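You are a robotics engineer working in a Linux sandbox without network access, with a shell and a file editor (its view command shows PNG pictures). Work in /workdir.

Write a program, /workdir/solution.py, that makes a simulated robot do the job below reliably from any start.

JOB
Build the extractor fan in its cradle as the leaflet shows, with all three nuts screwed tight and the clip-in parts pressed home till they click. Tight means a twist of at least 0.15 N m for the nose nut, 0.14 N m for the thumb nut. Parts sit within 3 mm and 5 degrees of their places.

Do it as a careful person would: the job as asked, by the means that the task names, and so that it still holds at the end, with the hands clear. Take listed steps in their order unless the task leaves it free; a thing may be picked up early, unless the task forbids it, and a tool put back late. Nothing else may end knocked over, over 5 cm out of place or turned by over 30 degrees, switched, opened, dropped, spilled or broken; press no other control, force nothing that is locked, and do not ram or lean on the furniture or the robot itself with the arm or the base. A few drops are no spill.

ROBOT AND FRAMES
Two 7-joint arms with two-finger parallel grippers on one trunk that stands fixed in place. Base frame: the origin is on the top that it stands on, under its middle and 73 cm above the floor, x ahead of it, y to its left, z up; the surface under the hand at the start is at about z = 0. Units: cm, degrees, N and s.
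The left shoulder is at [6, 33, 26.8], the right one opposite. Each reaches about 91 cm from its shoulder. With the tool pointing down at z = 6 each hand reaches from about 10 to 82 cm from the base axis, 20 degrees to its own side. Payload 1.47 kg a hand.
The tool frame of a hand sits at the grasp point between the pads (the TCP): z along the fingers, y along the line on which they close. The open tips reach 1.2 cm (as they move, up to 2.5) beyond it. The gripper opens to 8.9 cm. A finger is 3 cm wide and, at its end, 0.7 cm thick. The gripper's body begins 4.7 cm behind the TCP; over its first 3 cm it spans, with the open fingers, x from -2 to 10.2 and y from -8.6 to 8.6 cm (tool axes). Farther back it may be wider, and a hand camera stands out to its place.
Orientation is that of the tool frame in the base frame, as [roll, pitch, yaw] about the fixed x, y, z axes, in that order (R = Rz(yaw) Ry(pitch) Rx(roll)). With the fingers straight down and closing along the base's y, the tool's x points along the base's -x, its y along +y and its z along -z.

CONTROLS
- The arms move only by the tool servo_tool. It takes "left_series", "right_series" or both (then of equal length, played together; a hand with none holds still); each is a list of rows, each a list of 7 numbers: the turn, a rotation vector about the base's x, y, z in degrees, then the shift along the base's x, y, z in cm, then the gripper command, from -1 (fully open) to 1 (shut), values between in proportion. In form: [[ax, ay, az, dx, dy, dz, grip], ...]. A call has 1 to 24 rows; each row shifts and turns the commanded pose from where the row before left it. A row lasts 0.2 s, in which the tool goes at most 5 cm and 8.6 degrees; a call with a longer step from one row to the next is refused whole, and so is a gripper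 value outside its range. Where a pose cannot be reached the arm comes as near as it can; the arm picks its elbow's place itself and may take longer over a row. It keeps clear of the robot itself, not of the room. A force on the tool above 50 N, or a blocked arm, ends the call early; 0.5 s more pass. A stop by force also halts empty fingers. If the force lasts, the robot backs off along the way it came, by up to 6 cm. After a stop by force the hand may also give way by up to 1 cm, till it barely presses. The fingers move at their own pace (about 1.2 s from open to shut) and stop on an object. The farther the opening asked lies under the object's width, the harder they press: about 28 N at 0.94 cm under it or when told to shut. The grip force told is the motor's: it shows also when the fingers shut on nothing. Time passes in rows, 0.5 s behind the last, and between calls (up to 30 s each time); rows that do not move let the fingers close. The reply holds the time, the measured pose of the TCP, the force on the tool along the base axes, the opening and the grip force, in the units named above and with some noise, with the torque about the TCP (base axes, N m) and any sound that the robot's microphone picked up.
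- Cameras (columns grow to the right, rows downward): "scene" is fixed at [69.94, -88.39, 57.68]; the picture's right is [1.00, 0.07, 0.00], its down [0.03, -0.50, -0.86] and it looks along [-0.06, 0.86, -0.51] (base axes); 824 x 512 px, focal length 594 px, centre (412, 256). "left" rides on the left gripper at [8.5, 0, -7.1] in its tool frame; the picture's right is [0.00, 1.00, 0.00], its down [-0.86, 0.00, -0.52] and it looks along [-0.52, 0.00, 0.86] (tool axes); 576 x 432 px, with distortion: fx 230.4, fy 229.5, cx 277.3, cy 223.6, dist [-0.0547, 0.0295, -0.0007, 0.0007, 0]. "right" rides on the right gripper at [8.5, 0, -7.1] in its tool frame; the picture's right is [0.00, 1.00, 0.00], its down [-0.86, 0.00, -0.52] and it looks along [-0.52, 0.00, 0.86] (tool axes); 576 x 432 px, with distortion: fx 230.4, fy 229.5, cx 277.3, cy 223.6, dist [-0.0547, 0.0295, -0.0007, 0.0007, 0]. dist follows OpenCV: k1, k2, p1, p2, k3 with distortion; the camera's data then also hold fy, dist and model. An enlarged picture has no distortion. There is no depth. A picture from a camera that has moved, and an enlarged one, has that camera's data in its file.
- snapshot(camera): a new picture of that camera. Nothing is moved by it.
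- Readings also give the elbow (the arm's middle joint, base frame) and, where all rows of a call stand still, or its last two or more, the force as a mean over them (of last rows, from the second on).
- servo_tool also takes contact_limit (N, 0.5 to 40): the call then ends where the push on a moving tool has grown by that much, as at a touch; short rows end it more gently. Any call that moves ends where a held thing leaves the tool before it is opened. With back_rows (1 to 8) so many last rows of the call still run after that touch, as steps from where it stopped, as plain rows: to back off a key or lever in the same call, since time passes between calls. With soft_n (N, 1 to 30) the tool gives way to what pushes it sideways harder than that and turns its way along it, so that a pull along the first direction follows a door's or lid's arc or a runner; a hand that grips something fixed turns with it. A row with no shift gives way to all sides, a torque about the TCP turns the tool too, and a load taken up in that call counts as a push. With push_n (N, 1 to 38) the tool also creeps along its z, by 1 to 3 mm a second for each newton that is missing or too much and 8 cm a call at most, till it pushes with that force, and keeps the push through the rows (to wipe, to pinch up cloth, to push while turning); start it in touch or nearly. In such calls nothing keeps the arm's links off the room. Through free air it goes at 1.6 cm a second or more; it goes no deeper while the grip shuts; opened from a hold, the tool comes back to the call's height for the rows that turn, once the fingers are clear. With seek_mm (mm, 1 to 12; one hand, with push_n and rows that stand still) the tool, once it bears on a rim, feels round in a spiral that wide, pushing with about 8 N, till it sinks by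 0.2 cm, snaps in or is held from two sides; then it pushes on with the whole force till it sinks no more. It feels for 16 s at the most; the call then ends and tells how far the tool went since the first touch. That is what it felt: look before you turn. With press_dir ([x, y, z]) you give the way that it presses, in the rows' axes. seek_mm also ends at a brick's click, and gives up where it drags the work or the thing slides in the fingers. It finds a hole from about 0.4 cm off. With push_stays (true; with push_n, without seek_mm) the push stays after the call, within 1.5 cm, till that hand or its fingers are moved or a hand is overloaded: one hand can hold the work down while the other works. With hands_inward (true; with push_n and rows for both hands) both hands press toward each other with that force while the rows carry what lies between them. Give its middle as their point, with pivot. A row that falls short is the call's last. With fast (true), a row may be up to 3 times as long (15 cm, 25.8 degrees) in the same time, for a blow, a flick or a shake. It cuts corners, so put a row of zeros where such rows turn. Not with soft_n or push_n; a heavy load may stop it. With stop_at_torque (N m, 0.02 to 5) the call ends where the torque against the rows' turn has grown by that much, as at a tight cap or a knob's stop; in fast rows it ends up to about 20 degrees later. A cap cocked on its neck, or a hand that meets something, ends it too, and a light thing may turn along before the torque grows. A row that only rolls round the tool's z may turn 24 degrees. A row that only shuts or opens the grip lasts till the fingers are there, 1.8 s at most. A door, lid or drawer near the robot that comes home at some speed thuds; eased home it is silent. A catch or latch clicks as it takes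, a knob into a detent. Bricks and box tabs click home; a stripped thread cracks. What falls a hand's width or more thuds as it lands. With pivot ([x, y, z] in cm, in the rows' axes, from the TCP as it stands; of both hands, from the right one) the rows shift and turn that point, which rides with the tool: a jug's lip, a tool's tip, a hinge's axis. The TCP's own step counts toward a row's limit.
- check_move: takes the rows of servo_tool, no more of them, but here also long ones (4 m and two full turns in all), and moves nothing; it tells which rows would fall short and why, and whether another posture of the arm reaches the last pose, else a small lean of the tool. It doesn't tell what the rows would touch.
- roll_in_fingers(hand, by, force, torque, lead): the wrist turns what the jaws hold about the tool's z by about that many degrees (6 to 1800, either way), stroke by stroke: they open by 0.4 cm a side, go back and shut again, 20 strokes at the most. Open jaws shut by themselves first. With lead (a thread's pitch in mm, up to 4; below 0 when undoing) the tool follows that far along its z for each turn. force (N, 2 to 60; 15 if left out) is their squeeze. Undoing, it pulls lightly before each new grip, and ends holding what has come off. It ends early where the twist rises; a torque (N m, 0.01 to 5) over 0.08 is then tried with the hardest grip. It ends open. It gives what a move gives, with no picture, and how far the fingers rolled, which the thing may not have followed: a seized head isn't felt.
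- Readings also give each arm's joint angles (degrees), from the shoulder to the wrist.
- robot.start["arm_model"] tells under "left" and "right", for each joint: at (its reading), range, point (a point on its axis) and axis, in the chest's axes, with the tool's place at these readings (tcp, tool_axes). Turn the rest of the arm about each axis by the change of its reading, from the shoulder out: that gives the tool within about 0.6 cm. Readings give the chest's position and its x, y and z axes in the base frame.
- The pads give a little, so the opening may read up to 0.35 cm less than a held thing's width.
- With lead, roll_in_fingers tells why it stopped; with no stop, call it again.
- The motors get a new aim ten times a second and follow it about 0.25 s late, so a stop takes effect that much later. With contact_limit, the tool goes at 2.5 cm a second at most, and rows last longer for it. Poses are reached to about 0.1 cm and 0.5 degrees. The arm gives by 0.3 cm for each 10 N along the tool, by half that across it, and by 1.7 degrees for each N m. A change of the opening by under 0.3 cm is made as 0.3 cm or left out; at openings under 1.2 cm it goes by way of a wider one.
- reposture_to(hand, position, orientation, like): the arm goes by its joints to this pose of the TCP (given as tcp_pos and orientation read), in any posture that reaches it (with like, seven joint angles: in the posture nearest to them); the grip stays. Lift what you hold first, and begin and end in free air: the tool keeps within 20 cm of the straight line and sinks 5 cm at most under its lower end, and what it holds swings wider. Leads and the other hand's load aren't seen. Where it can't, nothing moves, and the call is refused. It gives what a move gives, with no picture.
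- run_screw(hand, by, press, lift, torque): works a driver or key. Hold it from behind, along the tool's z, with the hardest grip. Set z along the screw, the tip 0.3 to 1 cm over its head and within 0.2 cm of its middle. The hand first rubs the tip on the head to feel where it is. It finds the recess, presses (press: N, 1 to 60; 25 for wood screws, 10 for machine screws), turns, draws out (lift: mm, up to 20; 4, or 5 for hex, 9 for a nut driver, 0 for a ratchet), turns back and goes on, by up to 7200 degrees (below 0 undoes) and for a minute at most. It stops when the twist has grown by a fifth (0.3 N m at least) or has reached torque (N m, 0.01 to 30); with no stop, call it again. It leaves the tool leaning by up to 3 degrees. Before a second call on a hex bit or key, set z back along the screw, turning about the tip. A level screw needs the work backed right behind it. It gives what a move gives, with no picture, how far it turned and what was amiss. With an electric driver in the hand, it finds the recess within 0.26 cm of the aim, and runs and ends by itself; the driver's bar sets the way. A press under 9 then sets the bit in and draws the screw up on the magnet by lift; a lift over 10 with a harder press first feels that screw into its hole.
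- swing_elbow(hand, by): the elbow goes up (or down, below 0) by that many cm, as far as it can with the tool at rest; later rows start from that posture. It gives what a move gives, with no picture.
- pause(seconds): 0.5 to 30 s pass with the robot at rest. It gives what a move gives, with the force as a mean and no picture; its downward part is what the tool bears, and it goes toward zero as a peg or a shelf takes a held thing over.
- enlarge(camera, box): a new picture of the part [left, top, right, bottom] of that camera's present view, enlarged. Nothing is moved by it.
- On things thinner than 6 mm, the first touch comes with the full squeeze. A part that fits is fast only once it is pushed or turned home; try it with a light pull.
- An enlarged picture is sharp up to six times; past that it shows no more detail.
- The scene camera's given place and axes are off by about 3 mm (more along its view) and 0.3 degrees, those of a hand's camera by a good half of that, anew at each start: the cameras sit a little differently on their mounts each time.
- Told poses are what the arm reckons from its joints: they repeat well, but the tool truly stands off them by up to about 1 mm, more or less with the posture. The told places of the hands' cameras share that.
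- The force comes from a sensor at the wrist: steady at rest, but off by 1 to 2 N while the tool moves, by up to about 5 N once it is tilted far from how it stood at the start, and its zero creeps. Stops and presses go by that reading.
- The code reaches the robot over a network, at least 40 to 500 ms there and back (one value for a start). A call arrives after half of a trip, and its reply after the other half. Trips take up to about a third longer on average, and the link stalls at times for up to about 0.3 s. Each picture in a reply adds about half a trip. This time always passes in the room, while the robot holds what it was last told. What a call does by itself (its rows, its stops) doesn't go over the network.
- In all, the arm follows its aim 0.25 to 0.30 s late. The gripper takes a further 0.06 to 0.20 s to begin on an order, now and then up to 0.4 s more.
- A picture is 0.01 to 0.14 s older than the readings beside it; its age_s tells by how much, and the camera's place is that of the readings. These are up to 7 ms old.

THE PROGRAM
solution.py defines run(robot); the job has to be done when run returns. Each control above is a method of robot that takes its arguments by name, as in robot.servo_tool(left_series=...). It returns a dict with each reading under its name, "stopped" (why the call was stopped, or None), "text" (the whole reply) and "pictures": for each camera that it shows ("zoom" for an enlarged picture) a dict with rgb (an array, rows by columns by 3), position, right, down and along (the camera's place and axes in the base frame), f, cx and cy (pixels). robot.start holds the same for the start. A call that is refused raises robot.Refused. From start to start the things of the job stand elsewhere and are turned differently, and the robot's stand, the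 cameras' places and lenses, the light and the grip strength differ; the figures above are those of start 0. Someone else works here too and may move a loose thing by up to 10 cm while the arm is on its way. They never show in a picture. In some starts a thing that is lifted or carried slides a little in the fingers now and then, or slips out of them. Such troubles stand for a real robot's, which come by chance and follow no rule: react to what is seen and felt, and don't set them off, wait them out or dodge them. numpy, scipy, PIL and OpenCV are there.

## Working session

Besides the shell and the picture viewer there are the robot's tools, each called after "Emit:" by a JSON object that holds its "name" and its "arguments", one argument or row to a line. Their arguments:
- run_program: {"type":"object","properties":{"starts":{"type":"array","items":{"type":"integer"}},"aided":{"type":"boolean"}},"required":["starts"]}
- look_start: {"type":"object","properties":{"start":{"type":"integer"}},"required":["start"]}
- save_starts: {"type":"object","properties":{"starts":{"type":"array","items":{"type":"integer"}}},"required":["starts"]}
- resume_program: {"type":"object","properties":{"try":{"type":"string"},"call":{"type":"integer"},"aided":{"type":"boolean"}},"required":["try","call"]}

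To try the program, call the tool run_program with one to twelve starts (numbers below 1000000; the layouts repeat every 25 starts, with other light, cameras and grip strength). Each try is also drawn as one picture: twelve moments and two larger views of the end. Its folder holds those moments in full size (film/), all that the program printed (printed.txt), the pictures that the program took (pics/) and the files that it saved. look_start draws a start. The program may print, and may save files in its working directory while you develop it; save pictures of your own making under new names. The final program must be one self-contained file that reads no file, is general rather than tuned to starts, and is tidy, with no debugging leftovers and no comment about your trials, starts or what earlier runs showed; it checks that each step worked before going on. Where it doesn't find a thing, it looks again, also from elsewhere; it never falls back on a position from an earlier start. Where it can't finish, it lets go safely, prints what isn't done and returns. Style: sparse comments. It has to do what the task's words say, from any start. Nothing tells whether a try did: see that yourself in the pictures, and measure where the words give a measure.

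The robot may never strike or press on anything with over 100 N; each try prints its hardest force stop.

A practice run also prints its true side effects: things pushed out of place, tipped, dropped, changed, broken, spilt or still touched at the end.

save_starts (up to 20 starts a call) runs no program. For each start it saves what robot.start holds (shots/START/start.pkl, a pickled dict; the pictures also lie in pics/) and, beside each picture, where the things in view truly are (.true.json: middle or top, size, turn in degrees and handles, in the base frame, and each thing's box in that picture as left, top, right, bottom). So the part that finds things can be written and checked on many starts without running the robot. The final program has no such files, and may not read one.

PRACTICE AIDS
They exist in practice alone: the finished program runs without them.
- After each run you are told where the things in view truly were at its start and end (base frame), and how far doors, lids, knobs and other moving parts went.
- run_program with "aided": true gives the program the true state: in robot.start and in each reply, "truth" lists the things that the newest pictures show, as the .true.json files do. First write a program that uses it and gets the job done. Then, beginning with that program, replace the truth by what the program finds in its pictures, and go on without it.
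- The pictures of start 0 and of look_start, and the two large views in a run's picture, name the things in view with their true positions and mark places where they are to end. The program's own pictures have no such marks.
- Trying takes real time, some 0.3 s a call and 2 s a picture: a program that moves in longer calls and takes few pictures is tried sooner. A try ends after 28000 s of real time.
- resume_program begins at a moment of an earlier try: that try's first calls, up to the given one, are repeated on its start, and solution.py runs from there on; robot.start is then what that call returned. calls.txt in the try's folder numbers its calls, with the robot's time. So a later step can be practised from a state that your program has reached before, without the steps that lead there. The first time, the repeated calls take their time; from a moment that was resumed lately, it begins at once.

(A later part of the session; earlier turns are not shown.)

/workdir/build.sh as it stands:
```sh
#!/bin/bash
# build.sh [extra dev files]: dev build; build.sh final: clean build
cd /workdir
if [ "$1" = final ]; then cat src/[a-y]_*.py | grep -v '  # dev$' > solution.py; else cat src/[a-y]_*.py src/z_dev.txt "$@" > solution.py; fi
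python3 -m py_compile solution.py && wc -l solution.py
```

```bash
cd /workdir && ./build.sh && wc -l src/*.py && cat src/a_geo.py src/b_parts.py
```

```text
1671 solution.py
  218 src/a_geo.py
  126 src/b_parts.py
  178 src/c_vision.py
  199 src/d_bench.py
  186 src/e_arm.py
  115 src/f_job.py
  194 src/g_plan.py
  178 src/h_hand.py
  219 src/i_build.py
 1613 total
"""Builds the extractor fan with two arms, from pictures of the hand cameras and by touch. Units: cm, degrees, N."""
from functools import lru_cache
from itertools import islice, product

import cv2
import numpy as np
from scipy.linalg import block_diag
from scipy.spatial.transform import Rotation

X, Y, Z = EYE = np.eye(3)
DOWN = np.diag([-1.0, 1.0, -1.0])
CORNERS = np.array(list(product((-1, 1), repeat=3)), float)


# ---------------------------------------------------------------- geometry

def turn(axis, degrees):
    return Rotation.from_rotvec(np.radians(degrees) * np.asarray(axis, float)).as_matrix()


def turn_between(a, b):
    """Rotation vector, in radians, that takes orientation a to b."""
    return Rotation.from_matrix(b @ a.T).as_rotvec()


def length(v):
    return np.linalg.norm(v, axis=-1)


def unit(v):
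    return v / np.maximum(length(v), 1e-9)[..., None]


def angle(a, b):
    return float(np.degrees(np.arccos(np.clip(unit(a) @ unit(b), -1, 1))))


def wrap(a, period=360.0):
    return (a + period / 2) % period - period / 2


class Pose:
    def __init__(self, p=(0, 0, 0), R=EYE):
        self.p, self.R = np.array(p, float), np.array(R, float)

    def __call__(self, points):
        return np.asarray(points, float) @ self.R.T + self.p

    def __mul__(self, other):
        return Pose(self(other.p), self.R @ other.R)

    def local(self, points):
        return (np.asarray(points, float) - self.p) @ self.R

    def inv(self):
        return Pose(-self.p @ self.R, self.R.T)

    def shifted(self, by):
        return Pose(self.p + by, self.R)

    def nudged(self, step):
        return Pose(self.p + step[:3], Rotation.from_rotvec(step[3:]).as_matrix() @ self.R)

    def step_to(self, other):
        return np.r_[other.p - self.p, turn_between(self.R, other.R)]

    @property
    def yaw(self):
        return float(np.degrees(np.arctan2(self.R[1, 0] - self.R[0, 1], self.R[0, 0] + self.R[1, 1])))

    @property
    def tilt(self):
        return angle(self.R[:, 2], Z)


class Blocks:
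    """Oriented boxes that stand in for a body when clearance or line of sight is checked."""

    def __init__(self, mid=(), half=(), axes=None):
        self.mid, self.half = np.reshape(mid, (-1, 3)), np.reshape(half, (-1, 3))
        self.axes = np.tile(EYE, (len(self.mid), 1, 1)) if axes is None else np.reshape(axes, (-1, 3, 3))

    @staticmethod
    def spanning(*spans):
        """Each span is (x0, x1, y0, y1, z0, z1)."""
        ends = np.reshape(spans, (-1, 3, 2)).astype(float)
        return Blocks(ends.mean(2), np.ptp(ends, axis=2) / 2)

    @staticmethod
    def disc(r, z0, z1):
        return Blocks.spanning((-r, r, -0.41 * r, 0.41 * r, z0, z1)).around(0, 45, 90, 135)

    def around(self, *yaws):
        return sum((self.at(Pose(R=turn(Z, yaw))) for yaw in yaws), Blocks())

    def __add__(self, other):
        return Blocks(np.r_[self.mid, other.mid], np.r_[self.half, other.half], np.r_[self.axes, other.axes])

    def __getitem__(self, index):
        return Blocks(self.mid[index], self.half[index], self.axes[index])

    def at(self, pose):
        return Blocks(pose(self.mid), self.half, self.axes @ pose.R.T)

    def grown(self, by):
        return Blocks(self.mid, self.half + by, self.axes)

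    @property
    def corners(self):
        return (self.mid[:, None] + (CORNERS * self.half[:, None]) @ self.axes).reshape(-1, 3)

    def distance(self, points):
        """From each point to each box."""
        local = np.einsum('bij,...bj->...bi', self.axes, points[..., None, :] - self.mid)
        return length(np.maximum(np.abs(local) - self.half, 0))

    def clearance(self, other, most=2.0):
        """The least gap between the two sets, by separating axes."""
        i, j = np.nonzero(other.distance(self.mid) - length(self.half)[:, None] < most)
        if not len(i):
            return most
        a, b = self[i], other[j]
        crossed = np.cross(a.axes[:, :, None], b.axes[:, None]).reshape(-1, 9, 3) + 1e-7
        ways = unit(np.concatenate([a.axes, b.axes, crossed], 1))
        spread = sum(np.abs(ways @ s.axes.transpose(0, 2, 1)) @ s.half[..., None] for s in (a, b))
        return min(most, (np.abs(ways @ (a.mid - b.mid)[..., None]) - spread).max(1).min())

    def hide(self, eye, points):
        hidden = np.zeros(points.shape[:-1], bool)
        for mid, half, axes in zip(self.mid, self.half, self.axes):
            start, way = axes @ (eye - mid), (points - eye) @ axes.T + 1e-9
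            a, b = (-half - start) / way, (half - start) / way
            hidden |= np.maximum(np.minimum(a, b).max(-1), 0) < np.minimum(np.maximum(a, b).min(-1), 1)
        return hidden


def box(hx, hy, z0, z1, x=0.0, y=0.0, cut=False, bevel=0.0, corner=0.0, edges=True):
    return dict(round=False, half=np.array([hx, hy, (z1 - z0) / 2]), mid=np.array([x, y, (z0 + z1) / 2]),
                cut=cut, bevel=bevel, corner=max(corner, bevel), edges=edges)


def rod(r, z0, z1, x=0.0, y=0.0, **more):
    return dict(box(r, r, z0, z1, x, y, **more), round=True)


class Shape:
    """Boxes and upright cylinders, added or cut in turn, with sample points along the resulting edges."""
    RAY = 0.06 * np.arange(1, 19) ** 1.7

    def __init__(self, *solids, wires=(), step=0.15):
        self.solids = solids
        edges = [self._edges(s, step) for s in solids if s['edges']]
        edges += [((w[1:] + w[:-1]) / 2, unit(w[1:] - w[:-1]), 0 * w[1:], 0 * w[1:, 0], np.zeros(len(w) - 1, bool))
                  for w in wires]
        self.point, self.along, self.out, self.radius, self.smooth = (np.concatenate(a) for a in zip(*edges))

    def inside(self, points):
        result = np.zeros(points.shape[:-1], bool)
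        for s in self.solids:
            d = np.abs(points - s['mid'])
            hit = d[..., 2] < s['half'][2]
            if s['round']:
                hit &= d[..., 0] ** 2 + d[..., 1] ** 2 < s['half'][0] ** 2
            else:
                hit &= (d[..., 0] < s['half'][0]) & (d[..., 1] < s['half'][1])
            result = result & ~hit if s['cut'] else result | hit
        return result

    def _edges(self, s, step):
        half, rows, sides = s['half'], [], []

        def spread(h, spare):
            h = max(h - spare, 0.01)
            n = max(2, int(round(2 * h / step)))
            return (np.arange(n) + 0.5) * 2 * h / n - h
        if s['round']:
            n = max(12, int(2 * np.pi * half[0] / step))
            for a in np.arange(n) * 2 * np.pi / n:
                e = np.array([np.cos(a), np.sin(a), 0])
                rows += [(e * half[0] + k * half[2] * Z, np.cross(Z, e), e, Z) for k in (-1, 1)]
            if not s['cut'] and half[2] > step:
                sides = [z for z in spread(half[2], s['bevel']) if not self.inside(s['mid'] + [half[0] + 0.03, 0, z])]
        else:
            for i, j, k in product(range(3), (-1, 1), (-1, 1)):
                t, a, b = np.roll(EYE, -i, 0)
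                rows += [(t * u + (a * j + b * k) * half, t, a, b)
                         for u in spread(half[i], s['corner' if i < 2 else 'bevel'])]
        p, t, a, b = (np.array(v) for v in zip(*rows))
        p = p + s['mid']
        quads = np.stack([a + b, a - b, b - a, -a - b], 1)
        filled = self.inside(p[:, None] + 0.02 * quads)
        keep = filled.sum(1) == 1
        out, t = -unit((quads * filled[..., None]).sum(1))[keep], t[keep]
        r = np.where(t[:, 2] > 0.5, s['corner'], s['bevel'])
        p = p[keep] - out * r[:, None] * 2 ** 0.5
        if sides:
            c = np.repeat(s['mid'] + np.outer(sides, Z), 2, 0)
            p, t, r = np.r_[p, c], np.r_[t, np.tile(Z, (len(c), 1))], np.r_[r, np.full(len(c), half[0])]
            out = np.r_[out, np.tile([X, -X], (len(sides), 1))]
        return p, t, out, r, np.arange(len(p)) >= keep.sum()

    def underside(self, pose):
        """The lowest point across each edge."""
        return pose(self.point) - np.outer(self.radius * length(self.along @ pose.R[:2].T), Z)

    def seen_from(self, eye):
        """The edge points in view, their normals across the line of sight, and the edges' directions."""
        normal = unit(np.cross(self.along, self.point - eye))
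        lean = (normal * self.out).sum(1)
        normal *= np.where(lean < 0, -1, 1)[:, None]
        outline = self.smooth | (np.abs(lean) > 0.707)
        point = self.point + self.radius[:, None] * np.where(outline[:, None], normal, self.out)
        lift = np.where(self.smooth[:, None], normal, self.out) * (0.02 + 0.42 * self.radius * ~self.smooth)[:, None]
        sight = unit(eye - point)
        hidden = self.inside((point + lift)[:, None] + sight[:, None] * self.RAY[:, None]).any(1)
        vague = (np.abs((sight * self.along).sum(1)) > 0.95) | (~outline & (self.radius > 0.16))
        shown = ~hidden & ~vague
        return point[shown], normal[shown], self.along[shown]


# ---------------------------------------------------------------- the kit, as the leaflet shows it

UPRIGHT, ON_SIDE, ON_END, UPTURNED = EYE, turn(X, 90), turn(Y, 90), turn(X, 180)


class Kind:
    """A part's model. Its origin is the middle of its underside.

    spin: the turn about z that leaves it alike (0: round). handles: (span, axes that the jaws may close along).
    tips: how high over its underside the fingertips are when it is fitted. rests: how it may lie, likeliest first.
    """

    def __init__(self, name, tone, shape, body, spin, tips=0.0, handles=None, rests=(UPRIGHT, ON_SIDE, UPTURNED)):
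        self.name, self.tone, self.shape, self.body = name, tone, shape, body
        self.spin, self.tips, self.rests = spin, tips, rests
        self.round = spin not in (90, 180, 360)
        self.handles = [(Blocks.spanning(s), axes) for s, axes in handles] if handles else [(body[:1], (0, 1, 2))]
        self.middle = np.average(body.mid, 0, body.half.prod(1))
        self.radius = length(body.corners - self.middle).max()


def span(hx, hy, z0, z1, x=0.0, y=0.0):
    return x - hx, x + hx, y - hy, y + hy, z0, z1


def blade(k):
    u, r = np.linspace(-1, 1, 8), np.linspace(1.9, 4.6, 8)
    for u, r in ((u, 4.6 + 0 * u), (0 * r - 1, r), (0 * r + 1, r)):
        a = np.radians(k * 360 / 7 + 17.5 * u - 1.75 * (4.6 - r))
        yield np.c_[r * np.cos(a), r * np.sin(a), 0.85 + 0.63 * u]


def nut(name, tone, r, top):
    shape = Shape(rod(r, 0, 1.55, bevel=0.12), rod(0.6 * r, 1.55, top, edges=False), rod(0.3, 0, 1, cut=True))
    return Kind(name, tone, shape, Blocks.disc(r, 0, top), 0, 0.3, [(span(r, r, 0, 1.55), (0, 1))])


def module(name, tone, hx, hy, top):
    return Kind(name, tone, Shape(box(hx, hy, 0, top, bevel=0.08)), Blocks.spanning(span(hx, hy, 0, top)), 180, 1.05,
                rests=(ON_SIDE, UPRIGHT, ON_END))


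STUDS = [(-6.95, 6.95), (6.95, -6.95)]
NOTCHES = [-5.0, -2.5, 0.0, 2.5, 5.0]
BOARD = -10.59
PLATE_HEIGHT, MAT_HEIGHT = 7.1, 1.2
PITCH, TIGHT = 0.1, 0.25

HOUSING = Kind('housing', 'white', Shape(
    box(10.5, 8, -0.3, 0, x=-2.5, edges=False), rod(5.3, -5.8, 0, edges=False), rod(5, -5.8, 0, cut=True),
    box(1.95, 7.6, 0, 1, x=BOARD, bevel=0.03), box(0.86, 1.56, 0.2, 1, BOARD, -4.6, cut=True),
    box(0.66, 1.86, 0.2, 1, BOARD, 4.4, cut=True), rod(0.95, 0.2, 1, BOARD, cut=True),
    box(2.21, 2.21, -5.5, -3.8, bevel=0.03), box(1.85, 1.85, -5.2, -3.8, cut=True),
    *[rod(0.21, 0, 5.43, x, y, bevel=0.05) for x, y in STUDS], step=0.3,
    wires=[np.linspace([x, -7.4, 0], [x, 7.4, 0], 30) for x in (-13, 8)]
    + [np.linspace([-12.4, y, 0], [7.4, y, 0], 40) for y in (-7.97, 7.97)]),
    Blocks.spanning((5, 8, -8, 8, -0.3, 0), (-13, -8, -8, 8, -0.3, 0), span(1.95, 7.6, 0, 1, BOARD),
                    *[span(0.21, 0.21, 0, 5.43, x, y) for x, y in STUDS])
    + Blocks.spanning((5, 8, -8, 8, -0.3, 0)).around(90, 180, 270)
    + Blocks.spanning((5, 5.9, -2.4, 2.4, -5.8, 0)).around(*range(0, 360, 45)), 360, rests=(UPRIGHT,))
CRADLE = Blocks.spanning((-13.9, 9, 6.5, 9.1, -5.9, -0.3), (-13.9, 9, 8.1, 9.1, -5.9, 0.05),
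                         (-13.9, 9, -9.1, -6.5, -5.9, -0.3), (-13.9, 9, -9.1, -8.1, -5.9, 0.05))
MAT = Kind('mat', 'mat', Shape(box(15.8, 42.5, -1.2, 0), step=0.8), Blocks.spanning(span(15.8, 42.5, -1.2, 0)), 180)
MAT_UNDER_HOUSING = Pose([-2, 0, MAT_HEIGHT - PLATE_HEIGHT])

MOTOR = Kind('motor', 'dark', Shape(
    box(1.78, 1.78, 0, 2.8, bevel=0.05), rod(1.55, 2.8, 2.87, bevel=0.03), rod(0.62, 2.87, 3.7, bevel=0.05),
    rod(0.29, 3.7, 7.4, bevel=0.05)),
    Blocks.spanning(span(1.8, 1.8, 0, 2.8), span(0.6, 0.6, 2.8, 3.7), span(0.3, 0.3, 3.7, 7.4)), 90, 1.7,
    [(span(1.8, 1.8, 0, 2.8), (0, 1))], rests=(UPRIGHT, ON_SIDE))
HOOD = Kind('hood', 'dark', Shape(
    box(2.19, 2.19, 0, 2, bevel=0.05), box(1.85, 1.85, 0, 1.6, cut=True), rod(0.8, 1.6, 2, cut=True)),
    Blocks.spanning(span(2.2, 2.2, 0, 2)), 90, 0.4)
IMPELLER = Kind('impeller', 'orange', Shape(
    rod(1.61, 0, 2.8, bevel=0.05), rod(0.33, 0, 2.8, cut=True), wires=[w for k in range(7) for w in blade(k)]),
    Blocks.disc(1.6, 0, 2.8) + Blocks.disc(4.6, 0.1, 1.55), 360 / 7, 1.8,
    [(span(1.65, 1.65, 1.55, 2.8), (0, 1))], rests=(UPRIGHT,))
NOSE_NUT = nut('nose nut', 'dark', 1.37, 1.9)
THUMB_NUT = nut('thumb nut', 'chrome', 1.02, 1.8)
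TIMER = module('timer module', 'blue', 1.8, 0.6, 2.5)
TERMINAL = module('terminal block', 'green', 1.5, 0.8, 2.2)
CAPACITOR = Kind('capacitor', 'yellow', Shape(rod(0.905, 0.12, 2.4), rod(0.785, 0, 2.52)),
                 Blocks.disc(0.9, 0, 2.5), 0, 1.05, [(span(0.9, 0.9, 0, 2.5), (0, 1, 2))], rests=(ON_SIDE, UPRIGHT))
COVER = Kind('wiring cover', 'white', Shape(
    box(2.34, 8, 0, 3.6, bevel=0.03, corner=0.3), box(2, 7.65, 0, 3, cut=True), rod(0.52, 3, 3.6, cut=True), step=0.3),
    Blocks.spanning(span(2.35, 8, 0, 3.6)), 180, 1.2, [(span(2.35, 2, 0, 3.6), (0, 2))])
FRAME = Kind('front frame', 'white', Shape(
    box(8.02, 8.02, 0, 4.4, bevel=0.03, corner=0.5), box(6.2, 5.8, 0, 4.4, cut=True),
    *[box(0.49, 6.55, 3.7, 4.4, x, cut=True) for x in NOTCHES], *[rod(0.29, 0, 4.4, x, y, cut=True) for x, y in STUDS],
    step=0.3),
    Blocks.spanning(span(0.9, 8, 0, 4.4, x=7.1), span(8, 1.1, 0, 4.4, y=6.9)).around(0, 180), 180, 1.6,
    [(span(0.9, 2, 0, 4.4, x=s * 7.1), (0,)) for s in (-1, 1)] + [(span(2, 1.1, 0, 4.4, y=s * 6.9), (1,)) for s in (-1, 1)],
    rests=(UPRIGHT,))
LENS = Kind('pilot lens', 'red', Shape(rod(0.8, 0.45, 1.36), rod(0.51, 1.36, 1.65), rod(0.47, 0, 0.45), step=0.12),
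            Blocks.disc(0.8, 0.45, 1.65) + Blocks.spanning(span(0.45, 0.45, 0, 0.45)), 0, 0.6,
            [(span(0.8, 0.8, 0.45, 1.4), (0, 1))])
SLAT = Kind('slat', 'white', Shape(box(0.45, 6.49, 0, 1.59, bevel=0.05), step=0.3),
            Blocks.spanning(span(0.45, 6.5, 0, 1.6)), 180, 0.9, [(span(0.45, 2, 0, 1.6), (0, 2))], rests=(UPRIGHT, ON_END))
KIT = [FRAME, COVER, *[SLAT] * 5, IMPELLER, HOOD, NOSE_NUT, MOTOR, THUMB_NUT, THUMB_NUT, TERMINAL, CAPACITOR, TIMER, LENS]
MARKED = (TIMER, TERMINAL, CAPACITOR)


class Seat:
    """A part's place in the frame of its base. It meets the base at the height entry over that, and is free at clear."""

    def __init__(self, kind, fix, at, entry, clear=None, yaw=0, base=HOUSING):
        self.kind, self.fix, self.base = kind, fix, base
        self.pose, self.entry, self.clear = Pose(at, turn(Z, yaw)), entry, clear or entry


SEATS = [
    Seat(MOTOR, 'set', (0, 0, -5.2), 1.4, 5.2),
    Seat(HOOD, 'click', (0, 0, -3.8), 1.4, 6.0),
    Seat(IMPELLER, 'set', (0, 0, -1.6), 3.8),
    Seat(NOSE_NUT, 'screw', (0, 0, 1.2), 1.1),
    Seat(TIMER, 'click', (BOARD, 4.4, 0.2), 0.8, yaw=90),
    Seat(CAPACITOR, 'click', (BOARD, 0, 0.2), 0.8),
    Seat(TERMINAL, 'click', (BOARD, -4.6, 0.2), 0.8, yaw=90),
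    Seat(COVER, 'click', (BOARD, 0, 0), 1.0, 2.8),
    Seat(FRAME, 'set', (0, 0, 0), 5.4),
    *[Seat(THUMB_NUT, 'screw', (x, y, 4.4), 1.2) for x, y in STUDS],
    Seat(LENS, 'click', (0, 0, 3.15), 0.45, base=COVER),
    *[Seat(SLAT, 'click', (x, 0, 3.7), 0.7, base=FRAME) for x in NOTCHES],
]
```

```bash
cd /workdir && cat src/c_vision.py src/d_bench.py
```

```text
# ---------------------------------------------------------------- vision

# Ranges of (blueness, greenness, brightness) against the mat's colour in the same picture.
TONES = {
    'white': ((-0.58, -0.22), (-0.1, 0.1), (0.35, 9)),
    'dark': ((-0.58, -0.2), (-0.1, 0.1), (-9, 0.35)),
    'chrome': ((-0.72, -0.2), (-0.1, 0.12), (-0.2, 9)),
    'orange': ((-9, -1.05), (-0.2, 0.27), (-0.6, 9)),
    'yellow': ((-9, -1.0), (0.27, 9), (-9, 9)),
    'red': ((-9, -0.6), (-9, -0.2), (-9, 9)),
    'green': ((-0.7, 9), (0.25, 9), (-9, 9)),
    'blue': ((0.17, 9), (-0.3, 0.08), (-9, 9)),
    'grey': ((-0.63, -0.25), (-0.1, 0.1), (-0.3, 9)),
}


def hues(rgb):
    r, g, b = np.moveaxis(np.log(rgb + 8), -1, 0)
    return np.stack([b - r, g - (r + b) / 2, (r + g + b) / 3], -1)


class View:
    """A picture, with the place of its camera and the blocks of the hand that stand in it."""

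    def __init__(self, picture, hand=Blocks()):
        self.image = picture['rgb'].astype(np.float32)
        self.size = np.array(self.image.shape[1::-1])
        axes = np.array([picture[k] for k in ('right', 'down', 'along')], float).T
        self.cam = Pose(picture['position'], Rotation.from_matrix(axes).as_matrix())
        self.f = np.array([picture['f'], picture.get('fy') or picture['f']])
        self.centre = np.array([picture['cx'], picture['cy']]) - 0.5
        self.dist = picture.get('dist')
        self.hand = hand
        self.mat = np.array([0.45, 0.0, 4.5])
        pixels = hues(self.image[::6, ::6]).reshape(-1, 3)
        for _ in range(3):
            alike = (np.abs(pixels - self.mat) < [0.17, 0.1, 1.0]).all(1)
            if alike.mean() > 0.03:
                self.mat = np.median(pixels[alike], 0)

    def project(self, points):
        q = self.cam.local(points)
        xy = q[..., :2] / np.maximum(q[..., 2:], 0.5)
        if self.dist is not None:
            k1, k2, p1, p2, _ = self.dist
            x, y = xy[..., 0], xy[..., 1]
            r2 = x * x + y * y
            g = 1 + k1 * r2 + k2 * r2 * r2
            xy = np.stack([x * g + 2 * p1 * x * y + p2 * (r2 + 2 * x * x),
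                           y * g + 2 * p2 * x * y + p1 * (r2 + 2 * y * y)], -1)
        return xy * self.f + self.centre

    def pixel(self, point):
        return self.cam.local(point)[2] / self.f[0]

    def shows(self, points, others=Blocks()):
        uv = self.project(points)
        return ((uv > 4) & (uv < self.size - 5)).all(-1) & ~(self.hand + others).hide(self.cam.p, points)

    def colours(self, points):
        uv = np.atleast_3d(self.project(points).astype(np.float32).T).T
        return cv2.remap(self.image, uv, None, cv2.INTER_LINEAR, borderMode=cv2.BORDER_REPLICATE).reshape(points.shape)

    def tone(self, name, points):
        """From 0 to 1: how well the picture's colour at these points fits the tone."""
        low, high = np.transpose(TONES[name])
        hue = hues(self.colours(points)) - self.mat
        return np.clip(np.minimum(hue - low, high - hue) / [0.12, 0.08, 0.2] + 0.5, 0, 1).min(-1)

    def unexplained(self, points, known):
        """Which points of a map fall on picture that neither the hand nor a known thing covers."""
        mask = np.ones(self.image.shape[:2], np.uint8)
        for corners in (self.hand + known).grown(0.1).corners.reshape(-1, 8, 3):
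            if self.cam.local(corners)[:, 2].min() > 1:
                cv2.fillConvexPoly(mask, cv2.convexHull(np.round(self.project(corners)).astype(np.int32)), 0)
        return cv2.remap(mask, self.project(points).astype(np.float32), None, cv2.INTER_NEAREST) > 0

    def profiles(self, shape, pose, reach, others):
        """Edge points in view, their normals, and the picture's contrast at distances s along those."""
        point, normal, along = shape.seen_from(pose.local(self.cam.p))
        shown = self.shows(pose(point), others)
        P, N, T = pose(point[shown]), normal[shown] @ pose.R.T, along[shown] @ pose.R.T
        if len(P) < 4:
            return P[:0], N[:0], np.arange(5.0), np.zeros((0, 5)), 1.0
        pixel = self.pixel(P.mean(0))
        ds = max(0.6 * pixel, reach / 10)
        n = max(4, int(np.ceil(reach / ds))) + 2
        line = P[:, None] + N[:, None] * (np.arange(-n, n + 1) * ds)[:, None]
        colour = sum(self.colours(line + T[:, None] * k * pixel) for k in (-1.5, 0, 1.5)) / 3
        slope = length(colour[:, 3:] + colour[:, 2:-1] - colour[:, 1:-2] - colour[:, :-3])
        return P, N, (np.arange(2 * n - 2) - n + 1.5) * ds, slope / (colour.mean((1, 2))[:, None] + 25), pixel

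    def edges(self, shape, pose, reach, others):
        """Edge points in view, their normals, how far along those the picture shows the edge, weight and match."""
        P, N, s, slope, pixel = self.profiles(shape, pose, reach, others)
        inner = slope[:, 1:-1]
        peak = (inner >= slope[:, 2:]) & (inner > slope[:, :-2])
        k = (np.minimum(inner, 0.5 + 0.1 * inner) * np.exp(-(s[1:-1] / s[-1]) ** 2) * peak).argmax(1)
        a, b, c = (slope[np.arange(len(P)), k + i] for i in range(3))
        offset = s[k + 1] + (s[1] - s[0]) * np.clip(0.5 * (a - c) / np.minimum(a - 2 * b + c, -1e-6), -0.5, 0.5)
        clear = np.clip((b - 0.04) / 0.15, 0, 1) * peak.any(1)
        weight = clear / (1 + (offset / (0.4 * reach + 0.5 * pixel)) ** 2) ** 2 / (0.04 + pixel) ** 2
        return P, N, offset, weight, clear * np.exp(-0.5 * (offset / (0.03 + 0.5 * pixel + 0.15 * reach)) ** 2)


def belief(shift, tilt, R=EYE, lever=0 * Z):
    """Information matrix for a pose that is known to these spreads (cm, degrees) along the axes R, at the lever's end."""
    axes = np.kron(np.eye(2), R.T) @ np.block([[EYE, np.cross(EYE, lever).T], [0 * EYE, EYE]])
    return axes.T @ np.diag(np.r_[np.ones(3) * shift, np.radians(np.ones(3) * tilt)] ** -2.0) @ axes


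def slide(shape, pose, views, reach, others=Blocks(), plane=EYE[:2]):
    """Tries all shifts within reach in a plane and takes the one that puts the most contrast under the edges."""
    steps = np.array([(a, b) for a, b in product(range(-10, 11), repeat=2) if a * a + b * b <= 104])
    shifts, votes = steps @ plane * reach / 10, 0
    for view in views:
        _, N, s, slope, _ = view.profiles(shape, pose, reach, others)
        k = np.clip(np.round((N @ shifts.T - s[0]) / (s[1] - s[0])), 0, len(s) - 1).astype(int)
        votes = votes + np.take_along_axis(np.tanh(slope / 0.4), k, 1).sum(0)
    return pose.shifted(shifts[np.argmax(votes * (1 - 0.005 * length(steps)))])


def fit(shape, pose, views, reaches, prior, others=Blocks(), anchor=None):
    """Draws a shape's edges onto the edges in the pictures. Gives the pose and the share of its edges that match."""
    anchor = anchor or pose
    for reach in reaches:
        H, g, match = prior.copy(), prior @ pose.step_to(anchor), []
        for view in views:
            P, N, offset, weight, matching = view.edges(shape, pose, reach, others)
            J = np.c_[N, np.cross(P - pose.p, N)]
            # Blur and glare make a thing look a little larger or smaller; that must not pass for distance.
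            swell = weight @ J / (weight.sum() + (0.01 + 0.5 * view.pixel(pose.p)) ** -2)
            H, g, match = H + ((J - swell).T * weight) @ J, g + ((J - swell).T * weight) @ offset, match + list(matching)
        pose = pose.nudged(np.linalg.solve(H, g))
    return pose, sum(match) / (len(match) + 5)


def fit_camera(pose, views, others):
    """From views of the housing with the hand turned different ways: its pose, and how the camera sits askew."""
    told, skew = [view.cam for view in views], np.zeros(6)
    level = Pose([*pose.p[:2], PLATE_HEIGHT], turn(Z, pose.yaw))
    prior = block_diag(belief([1, 1, 0.01], [0.3, 0.3, 5]), belief(0.2, 0.2))
    pose = slide(HOUSING.shape, level, views, 1.2, others)
    for reach in (0.6, 0.6, 0.5, 0.4, 0.3, 0.3, 0.2, 0.12, 0.08, 0.08):
        H, g = prior.copy(), prior @ np.r_[pose.step_to(level), -skew]
        for view in views:
            P, N, offset, weight, _ = view.edges(HOUSING.shape, pose, reach, others)
            J = np.c_[N, np.cross(P - pose.p, N), -N @ view.cam.R, -np.cross(P - view.cam.p, N) @ view.cam.R]
            H, g = H + (J.T * weight) @ J, g + (J.T * weight) @ offset
        step = np.linalg.solve(H, g)
        pose, skew = pose.nudged(step[:6]), skew + step[6:]
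        for view, cam in zip(views, told):
            view.cam = cam * Pose().nudged(skew)
    return pose, Pose().nudged(skew)


def marked_end(kind, pose, view, others):
    """1 where the screws, or the capacitor's print, show the pose's z to be the top, -1 the other way, 0 unseen."""
    hx, hy, hz = kind.handles[0][0].half[0]
    if kind is CAPACITOR:
        a, z = np.meshgrid(np.radians(np.arange(0, 360, 3)), np.arange(-0.6, 0.61, 0.03))
        out = np.stack([np.cos(a), np.sin(a), 0 * a], -1)
        points = pose(hx * out + (hz + z)[..., None] * Z)
        seen = view.shows(points, others) & (((out @ pose.R.T) * unit(view.cam.p - points)).sum(-1) > 0.35)
        red = view.colours(points)[..., 0]
        ink = seen.all(0) & (red < 0.75 * np.percentile(red, 75, axis=0))
        offset = z[ink].mean() if ink.sum() > 15 else 0
        return int(np.sign(offset)) if abs(offset) > 0.1 else 0
    for end in (1, -1):
        face = pose(np.stack(np.broadcast_arrays(np.linspace(-0.85, 0.85, 41)[:, None] * hx,
                                                 np.linspace(-0.5, 0.5, 9) * hy, hz + end * hz), -1))
        if angle(view.cam.p - face[20, 4], end * pose.R[:, 2]) < 68 and view.shows(face, others).mean() > 0.8:
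            blueness = hues(view.colours(face))[..., 0]
            screws = (blueness < np.percentile(blueness, 70) - 0.35).mean()
            return end if screws > 0.1 else -end if screws < 0.03 else 0
    return 0


# ---------------------------------------------------------------- what lies where

class Thing:
    def __init__(self, kind):
        self.kind, self.pose, self.last_seen = kind, None, None
        self.loose, self.top_known, self.views = True, False, []

    @property
    def body(self):
        return self.kind.body.at(self.pose)

    @property
    def middle(self):
        return self.pose(self.kind.middle)

    @property
    def flat(self):
        up = np.abs(self.pose.R[2])
        return up.max() > 0.997 or self.kind.round and up[2] < 0.07

    def forget(self):
        self.last_seen = self.middle if self.pose else self.last_seen
        self.pose, self.top_known, self.views = None, False, []

    def flip(self):
        self.pose = centred(self.kind, self.middle, self.pose.R @ turn(Y, 180))


def centred(kind, middle, R):
    return Pose(middle - R @ kind.middle, R)


def nearest(views, point):
    return sorted((view for view in views if view.shows(point)), key=lambda view: length(view.cam.p - point))[:3]


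class Bench:
    CELL = 0.25
    MAP = np.stack(np.meshgrid(np.arange(16, 80, CELL), np.arange(-64, 50, CELL), 0.0, indexing='ij'), -1)[:, :, 0]

    def __init__(self):
        self.housing, self.mat = Thing(HOUSING), Thing(MAT)
        self.things = [Thing(kind) for kind in KIT]
        self.clutter = Blocks()

    def bodies(self, *without):
        known = [t.body for t in [self.housing] + self.things if t.pose and t not in without]
        return sum(known, CRADLE.at(self.housing.pose) if self.housing.pose else Blocks())

    def base(self, seat):
        return next((t for t in self.things if t.kind is seat.base), self.housing)

    def around(self, thing, pose):
        others = self.bodies(thing)
        return others[others.distance(pose(thing.kind.middle)) < thing.kind.radius + 12]

    def obstacles(self, *without):
        table = Blocks.spanning((-50, 150, -150, 150, -50, self.mat.pose.p[2] - MAT_HEIGHT))
        return self.bodies(*without) + self.clutter + self.mat.body + table

    def off_mat(self, points):
        """How far points lie beyond the mat's edges, along its x and y; below 0 within."""
        return np.abs(self.mat.pose.local(points))[..., :2] - MAT.body.half[0, :2]

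    def ground(self, points, margin=0.0):
        return self.mat.pose.p[2] - MAT_HEIGHT * (self.off_mat(points).max(-1) > margin)

    def lowered(self, kind, pose):
        points = kind.shape.underside(pose)
        return pose.shifted((self.ground(points) - points[:, 2]).max() * Z)

    def levelled(self, kind, pose):
        """The nearest pose that lies flat on the mat or the table, if this one nearly does."""
        up, middle = pose.R[2], pose(kind.middle)
        face = np.round(up / np.abs(up).max() * 0.51) if kind.spin or abs(up[2]) > 0.7 else unit(up * [1, 1, 0])
        flat = centred(kind, middle, turn(unit(np.cross(pose.R @ face, Z)), angle(up, face)) @ pose.R)
        drop = self.ground(middle, 0.3) - kind.shape.underside(flat)[:, 2].min()
        return flat.shifted(drop * Z) if abs(drop) < 0.6 and angle(up, face) < 20 else None

    def refit(self, thing, pose, views, reaches=(0.5, 0.3, 0.2, 0.12, 0.08)):
        """Fits a loose thing, as lying flat where the pictures allow that."""
        kind, others = thing.kind, self.around(thing, pose)
        free, match = fit(kind.shape, pose, views, reaches, belief([1, 1, 0.3], [10, 10, 20]), others)
        flat = self.levelled(kind, free)
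        if flat:
            flat, flat_match = fit(kind.shape, flat, views, reaches[-3:], belief([1, 1, 0.03], [0.1, 0.1, 20]), others)
            propped = (np.abs(self.off_mat(flat(kind.middle)).max()) < kind.radius
                       or kind.body.at(flat).clearance(others) < 0.1)
            if flat_match > (0.92 if propped else 0.75) * match:
                return flat, flat_match
        return free, match

    def tone_map(self, tone, views, height, known):
        points = self.MAP + np.asarray(height)[..., None] * Z
        total, count = np.zeros((2,) + points.shape[:2], np.float32)
        for view in views:
            seen = view.unexplained(points, known)
            if seen.any():
                part = np.ix_(seen.any(1), seen.any(0))
                total[part] += view.tone(tone, points[part]) * seen[part]
                count += seen
        return (total + 0.003) / (count + 0.01)

    def outlines(self, tones, body, yaws, margin=3):
        """How well the body's outline from above, at the best of these turns, fits a patch at each place of the map."""
        n = int(length(body.corners[:, :2]).max() / self.CELL) + margin + 2
        grid = np.stack(np.meshgrid(*[np.arange(-n, n + 1) * self.CELL] * 2, -20.0, indexing='ij'), -1)[:, :, 0]
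        scores = []
        for yaw in yaws:
            inside = body.around(yaw).hide(1e5 * Z, grid).astype(np.float32)
            ring = cv2.dilate(inside, np.ones((2 * margin + 1,) * 2)) - inside
            scores.append(cv2.filter2D(tones, -1, inside / inside.sum() - ring / ring.sum()))
        return np.max(scores, 0), yaws[np.argmax(scores, 0)]

    def candidates(self, kind, rest, views, known, floor, most):
        """Places and turns at which the kind, lying so on the floor, fits a patch of its tone."""
        body = kind.body.at(centred(kind, 0 * Z, rest))
        rise = -body.corners[:, 2].min()
        level = floor + rise + (body[:1].corners[:, 2].max() if kind.radius > 6.2 else 0.3 * min(rise, 1.5))
        tones = self.tone_map(kind.tone, views, level, known)
        if kind is MOTOR:
            tones = np.maximum(tones, self.tone_map('orange', views, level, known))
        period = (kind.spin or 1) if rest is UPRIGHT or rest is UPTURNED else 180
        yaws = np.arange(0, period, np.clip(40 / kind.radius, 5, 22.5))
        best, yaw = self.outlines(tones, body, yaws)
        for _ in range(most):
            i = np.unravel_index(best.argmax(), best.shape)
            if best[i] < 0.15:
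                return
            yield best[i], self.MAP[i] + (floor + rise + 0 * best)[i] * Z, yaw[i], yaws
            best[length(self.MAP - self.MAP[i]) < min(kind.radius, 2.5)] = 0

    def find_clutter(self, views):
        """The leaflet, a board that leans back from the front of its foot, and the cloth beside it."""
        table, known = self.mat.pose.p[2] - MAT_HEIGHT, self.bodies()
        near = self.mat.pose.local(self.MAP)[..., 0] < -MAT.body.half[0, 0] - 0.5
        foot = Blocks.spanning((-6, 0, -21, 21, 0, 1))
        best, yaw = self.outlines(self.tone_map('grey', views, table, known) * near, foot, np.arange(-16, 17.0), 4)
        i = np.unravel_index(best.argmax(), best.shape)
        board = Blocks.spanning((-8, 0.4, -21.5, 21.5, 0, 33)).at(Pose(R=turn(Y, -38)))
        self.clutter = board.at(Pose(self.MAP[i] + table * Z, turn(Z, yaw[i])))
        cloth = ((self.tone_map('yellow', views, table + 1, known) > 0.45) & near).astype(np.uint8)
        cloth = cv2.morphologyEx(cv2.morphologyEx(cloth, cv2.MORPH_CLOSE, np.ones((3, 3))), cv2.MORPH_OPEN, np.ones((13, 13)))
        x, y, _ = self.MAP[cloth > 0].T
        for row in np.unique(x // 2):
            band = y[x // 2 == row]
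            self.clutter += Blocks.spanning((2 * row, 2 * row + 2, band.min(), band.max(), table, table + 4.5))

    def find_housing(self, views):
        results = []
        for _, middle, yaw, _ in self.candidates(HOUSING, UPRIGHT, views, Blocks(), PLATE_HEIGHT - 5.8, 4):
            for back in (0, 180):
                pose = slide(HOUSING.shape, centred(HOUSING, middle, turn(Z, yaw + back)), views, 2.5)
                results.append(fit(HOUSING.shape, pose, views, (0.8, 0.6, 0.4, 0.3), belief([2, 2, 0.05], [0.3, 0.3, 5])))
        return max(results, key=lambda r: r[1], default=(None, 0))

    def guesses(self, kind, rest, middle, yaw, yaws):
        """Poses to start a fit from: flat, and leaning where the mat's edge is near."""
        if kind.radius > 8 or kind is SLAT:
            yaws = [yaw, yaw + 90][:1 + (kind is FRAME)]
        poses = [centred(kind, middle, turn(Z, a) @ rest) for a in yaws]
        beyond = self.off_mat(middle)
        if -1 < beyond.max() < kind.radius:
            side = beyond.argmax()
            out = self.mat.pose.R[:, side] * np.sign(self.mat.pose.local(middle)[side])
            for pose in list(poses):
                own = [way for way in np.r_[pose.R.T, -pose.R.T] if 0.6 < way @ out < 0.97 and 0 < kind.spin]
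                poses += [self.lowered(kind, centred(kind, middle, turn(np.cross(Z, way), lean) @ pose.R))
                          for way in [out] + own for lean in ((12,) if kind.spin % 90 or kind.radius > 6 else (15, 30, 45))]
        return poses

    def likeliest(self, thing, poses, views, reach):
        kind, others = thing.kind, self.around(thing, poses[0])
        poses = [slide(kind.shape, pose, views, reach, others) for pose in poses]
        for reaches, keep in (((0.4, 0.3), 6), ((0.3, 0.2), 2)):
            fits = [fit(kind.shape, pose, views, reaches, belief([1, 1, 0.2], [5, 5, 15]), others) for pose in poses]
            poses = [pose for pose, _ in sorted(fits, key=lambda f: -f[1])[:keep]]
        return max((self.refit(thing, pose, views, (0.3, 0.2, 0.15, 0.1)) for pose in poses), key=lambda f: f[1])

    def search(self, thing, views, rests):
        """The pose in which the pictures show this thing best, with a score from 0 to 1."""
        kind, results = thing.kind, [(None, 0)]
        for rest in rests:
            for tone, middle, yaw, yaws in self.candidates(kind, rest, views, self.bodies(thing), self.ground(self.MAP), 3):
                near = nearest(views, middle)
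                pose, match = self.likeliest(thing, self.guesses(kind, rest, middle, yaw, yaws), near, min(kind.radius / 2, 2))
                while 0.4 < match < 0.78:
                    shaken = [centred(kind, pose(kind.middle), turn(axis, 12) @ pose.R) for axis in np.r_[EYE, -EYE]]
                    other, better = self.likeliest(thing, shaken, near, 0.6)
                    if better < match + 0.02:
                        break
                    pose, match = other, better
                results.append((pose, match * min(1, 0.6 + tone) * (1 if rest is rests[0] or kind is SLAT else 0.88)))
                note('   ', kind.name, round(float(tone), 2), round(match, 2), show(pose), level=2)  # dev
                if results[-1][1] > 0.8:
                    return results[-1]
        return max(results, key=lambda r: r[1])
```

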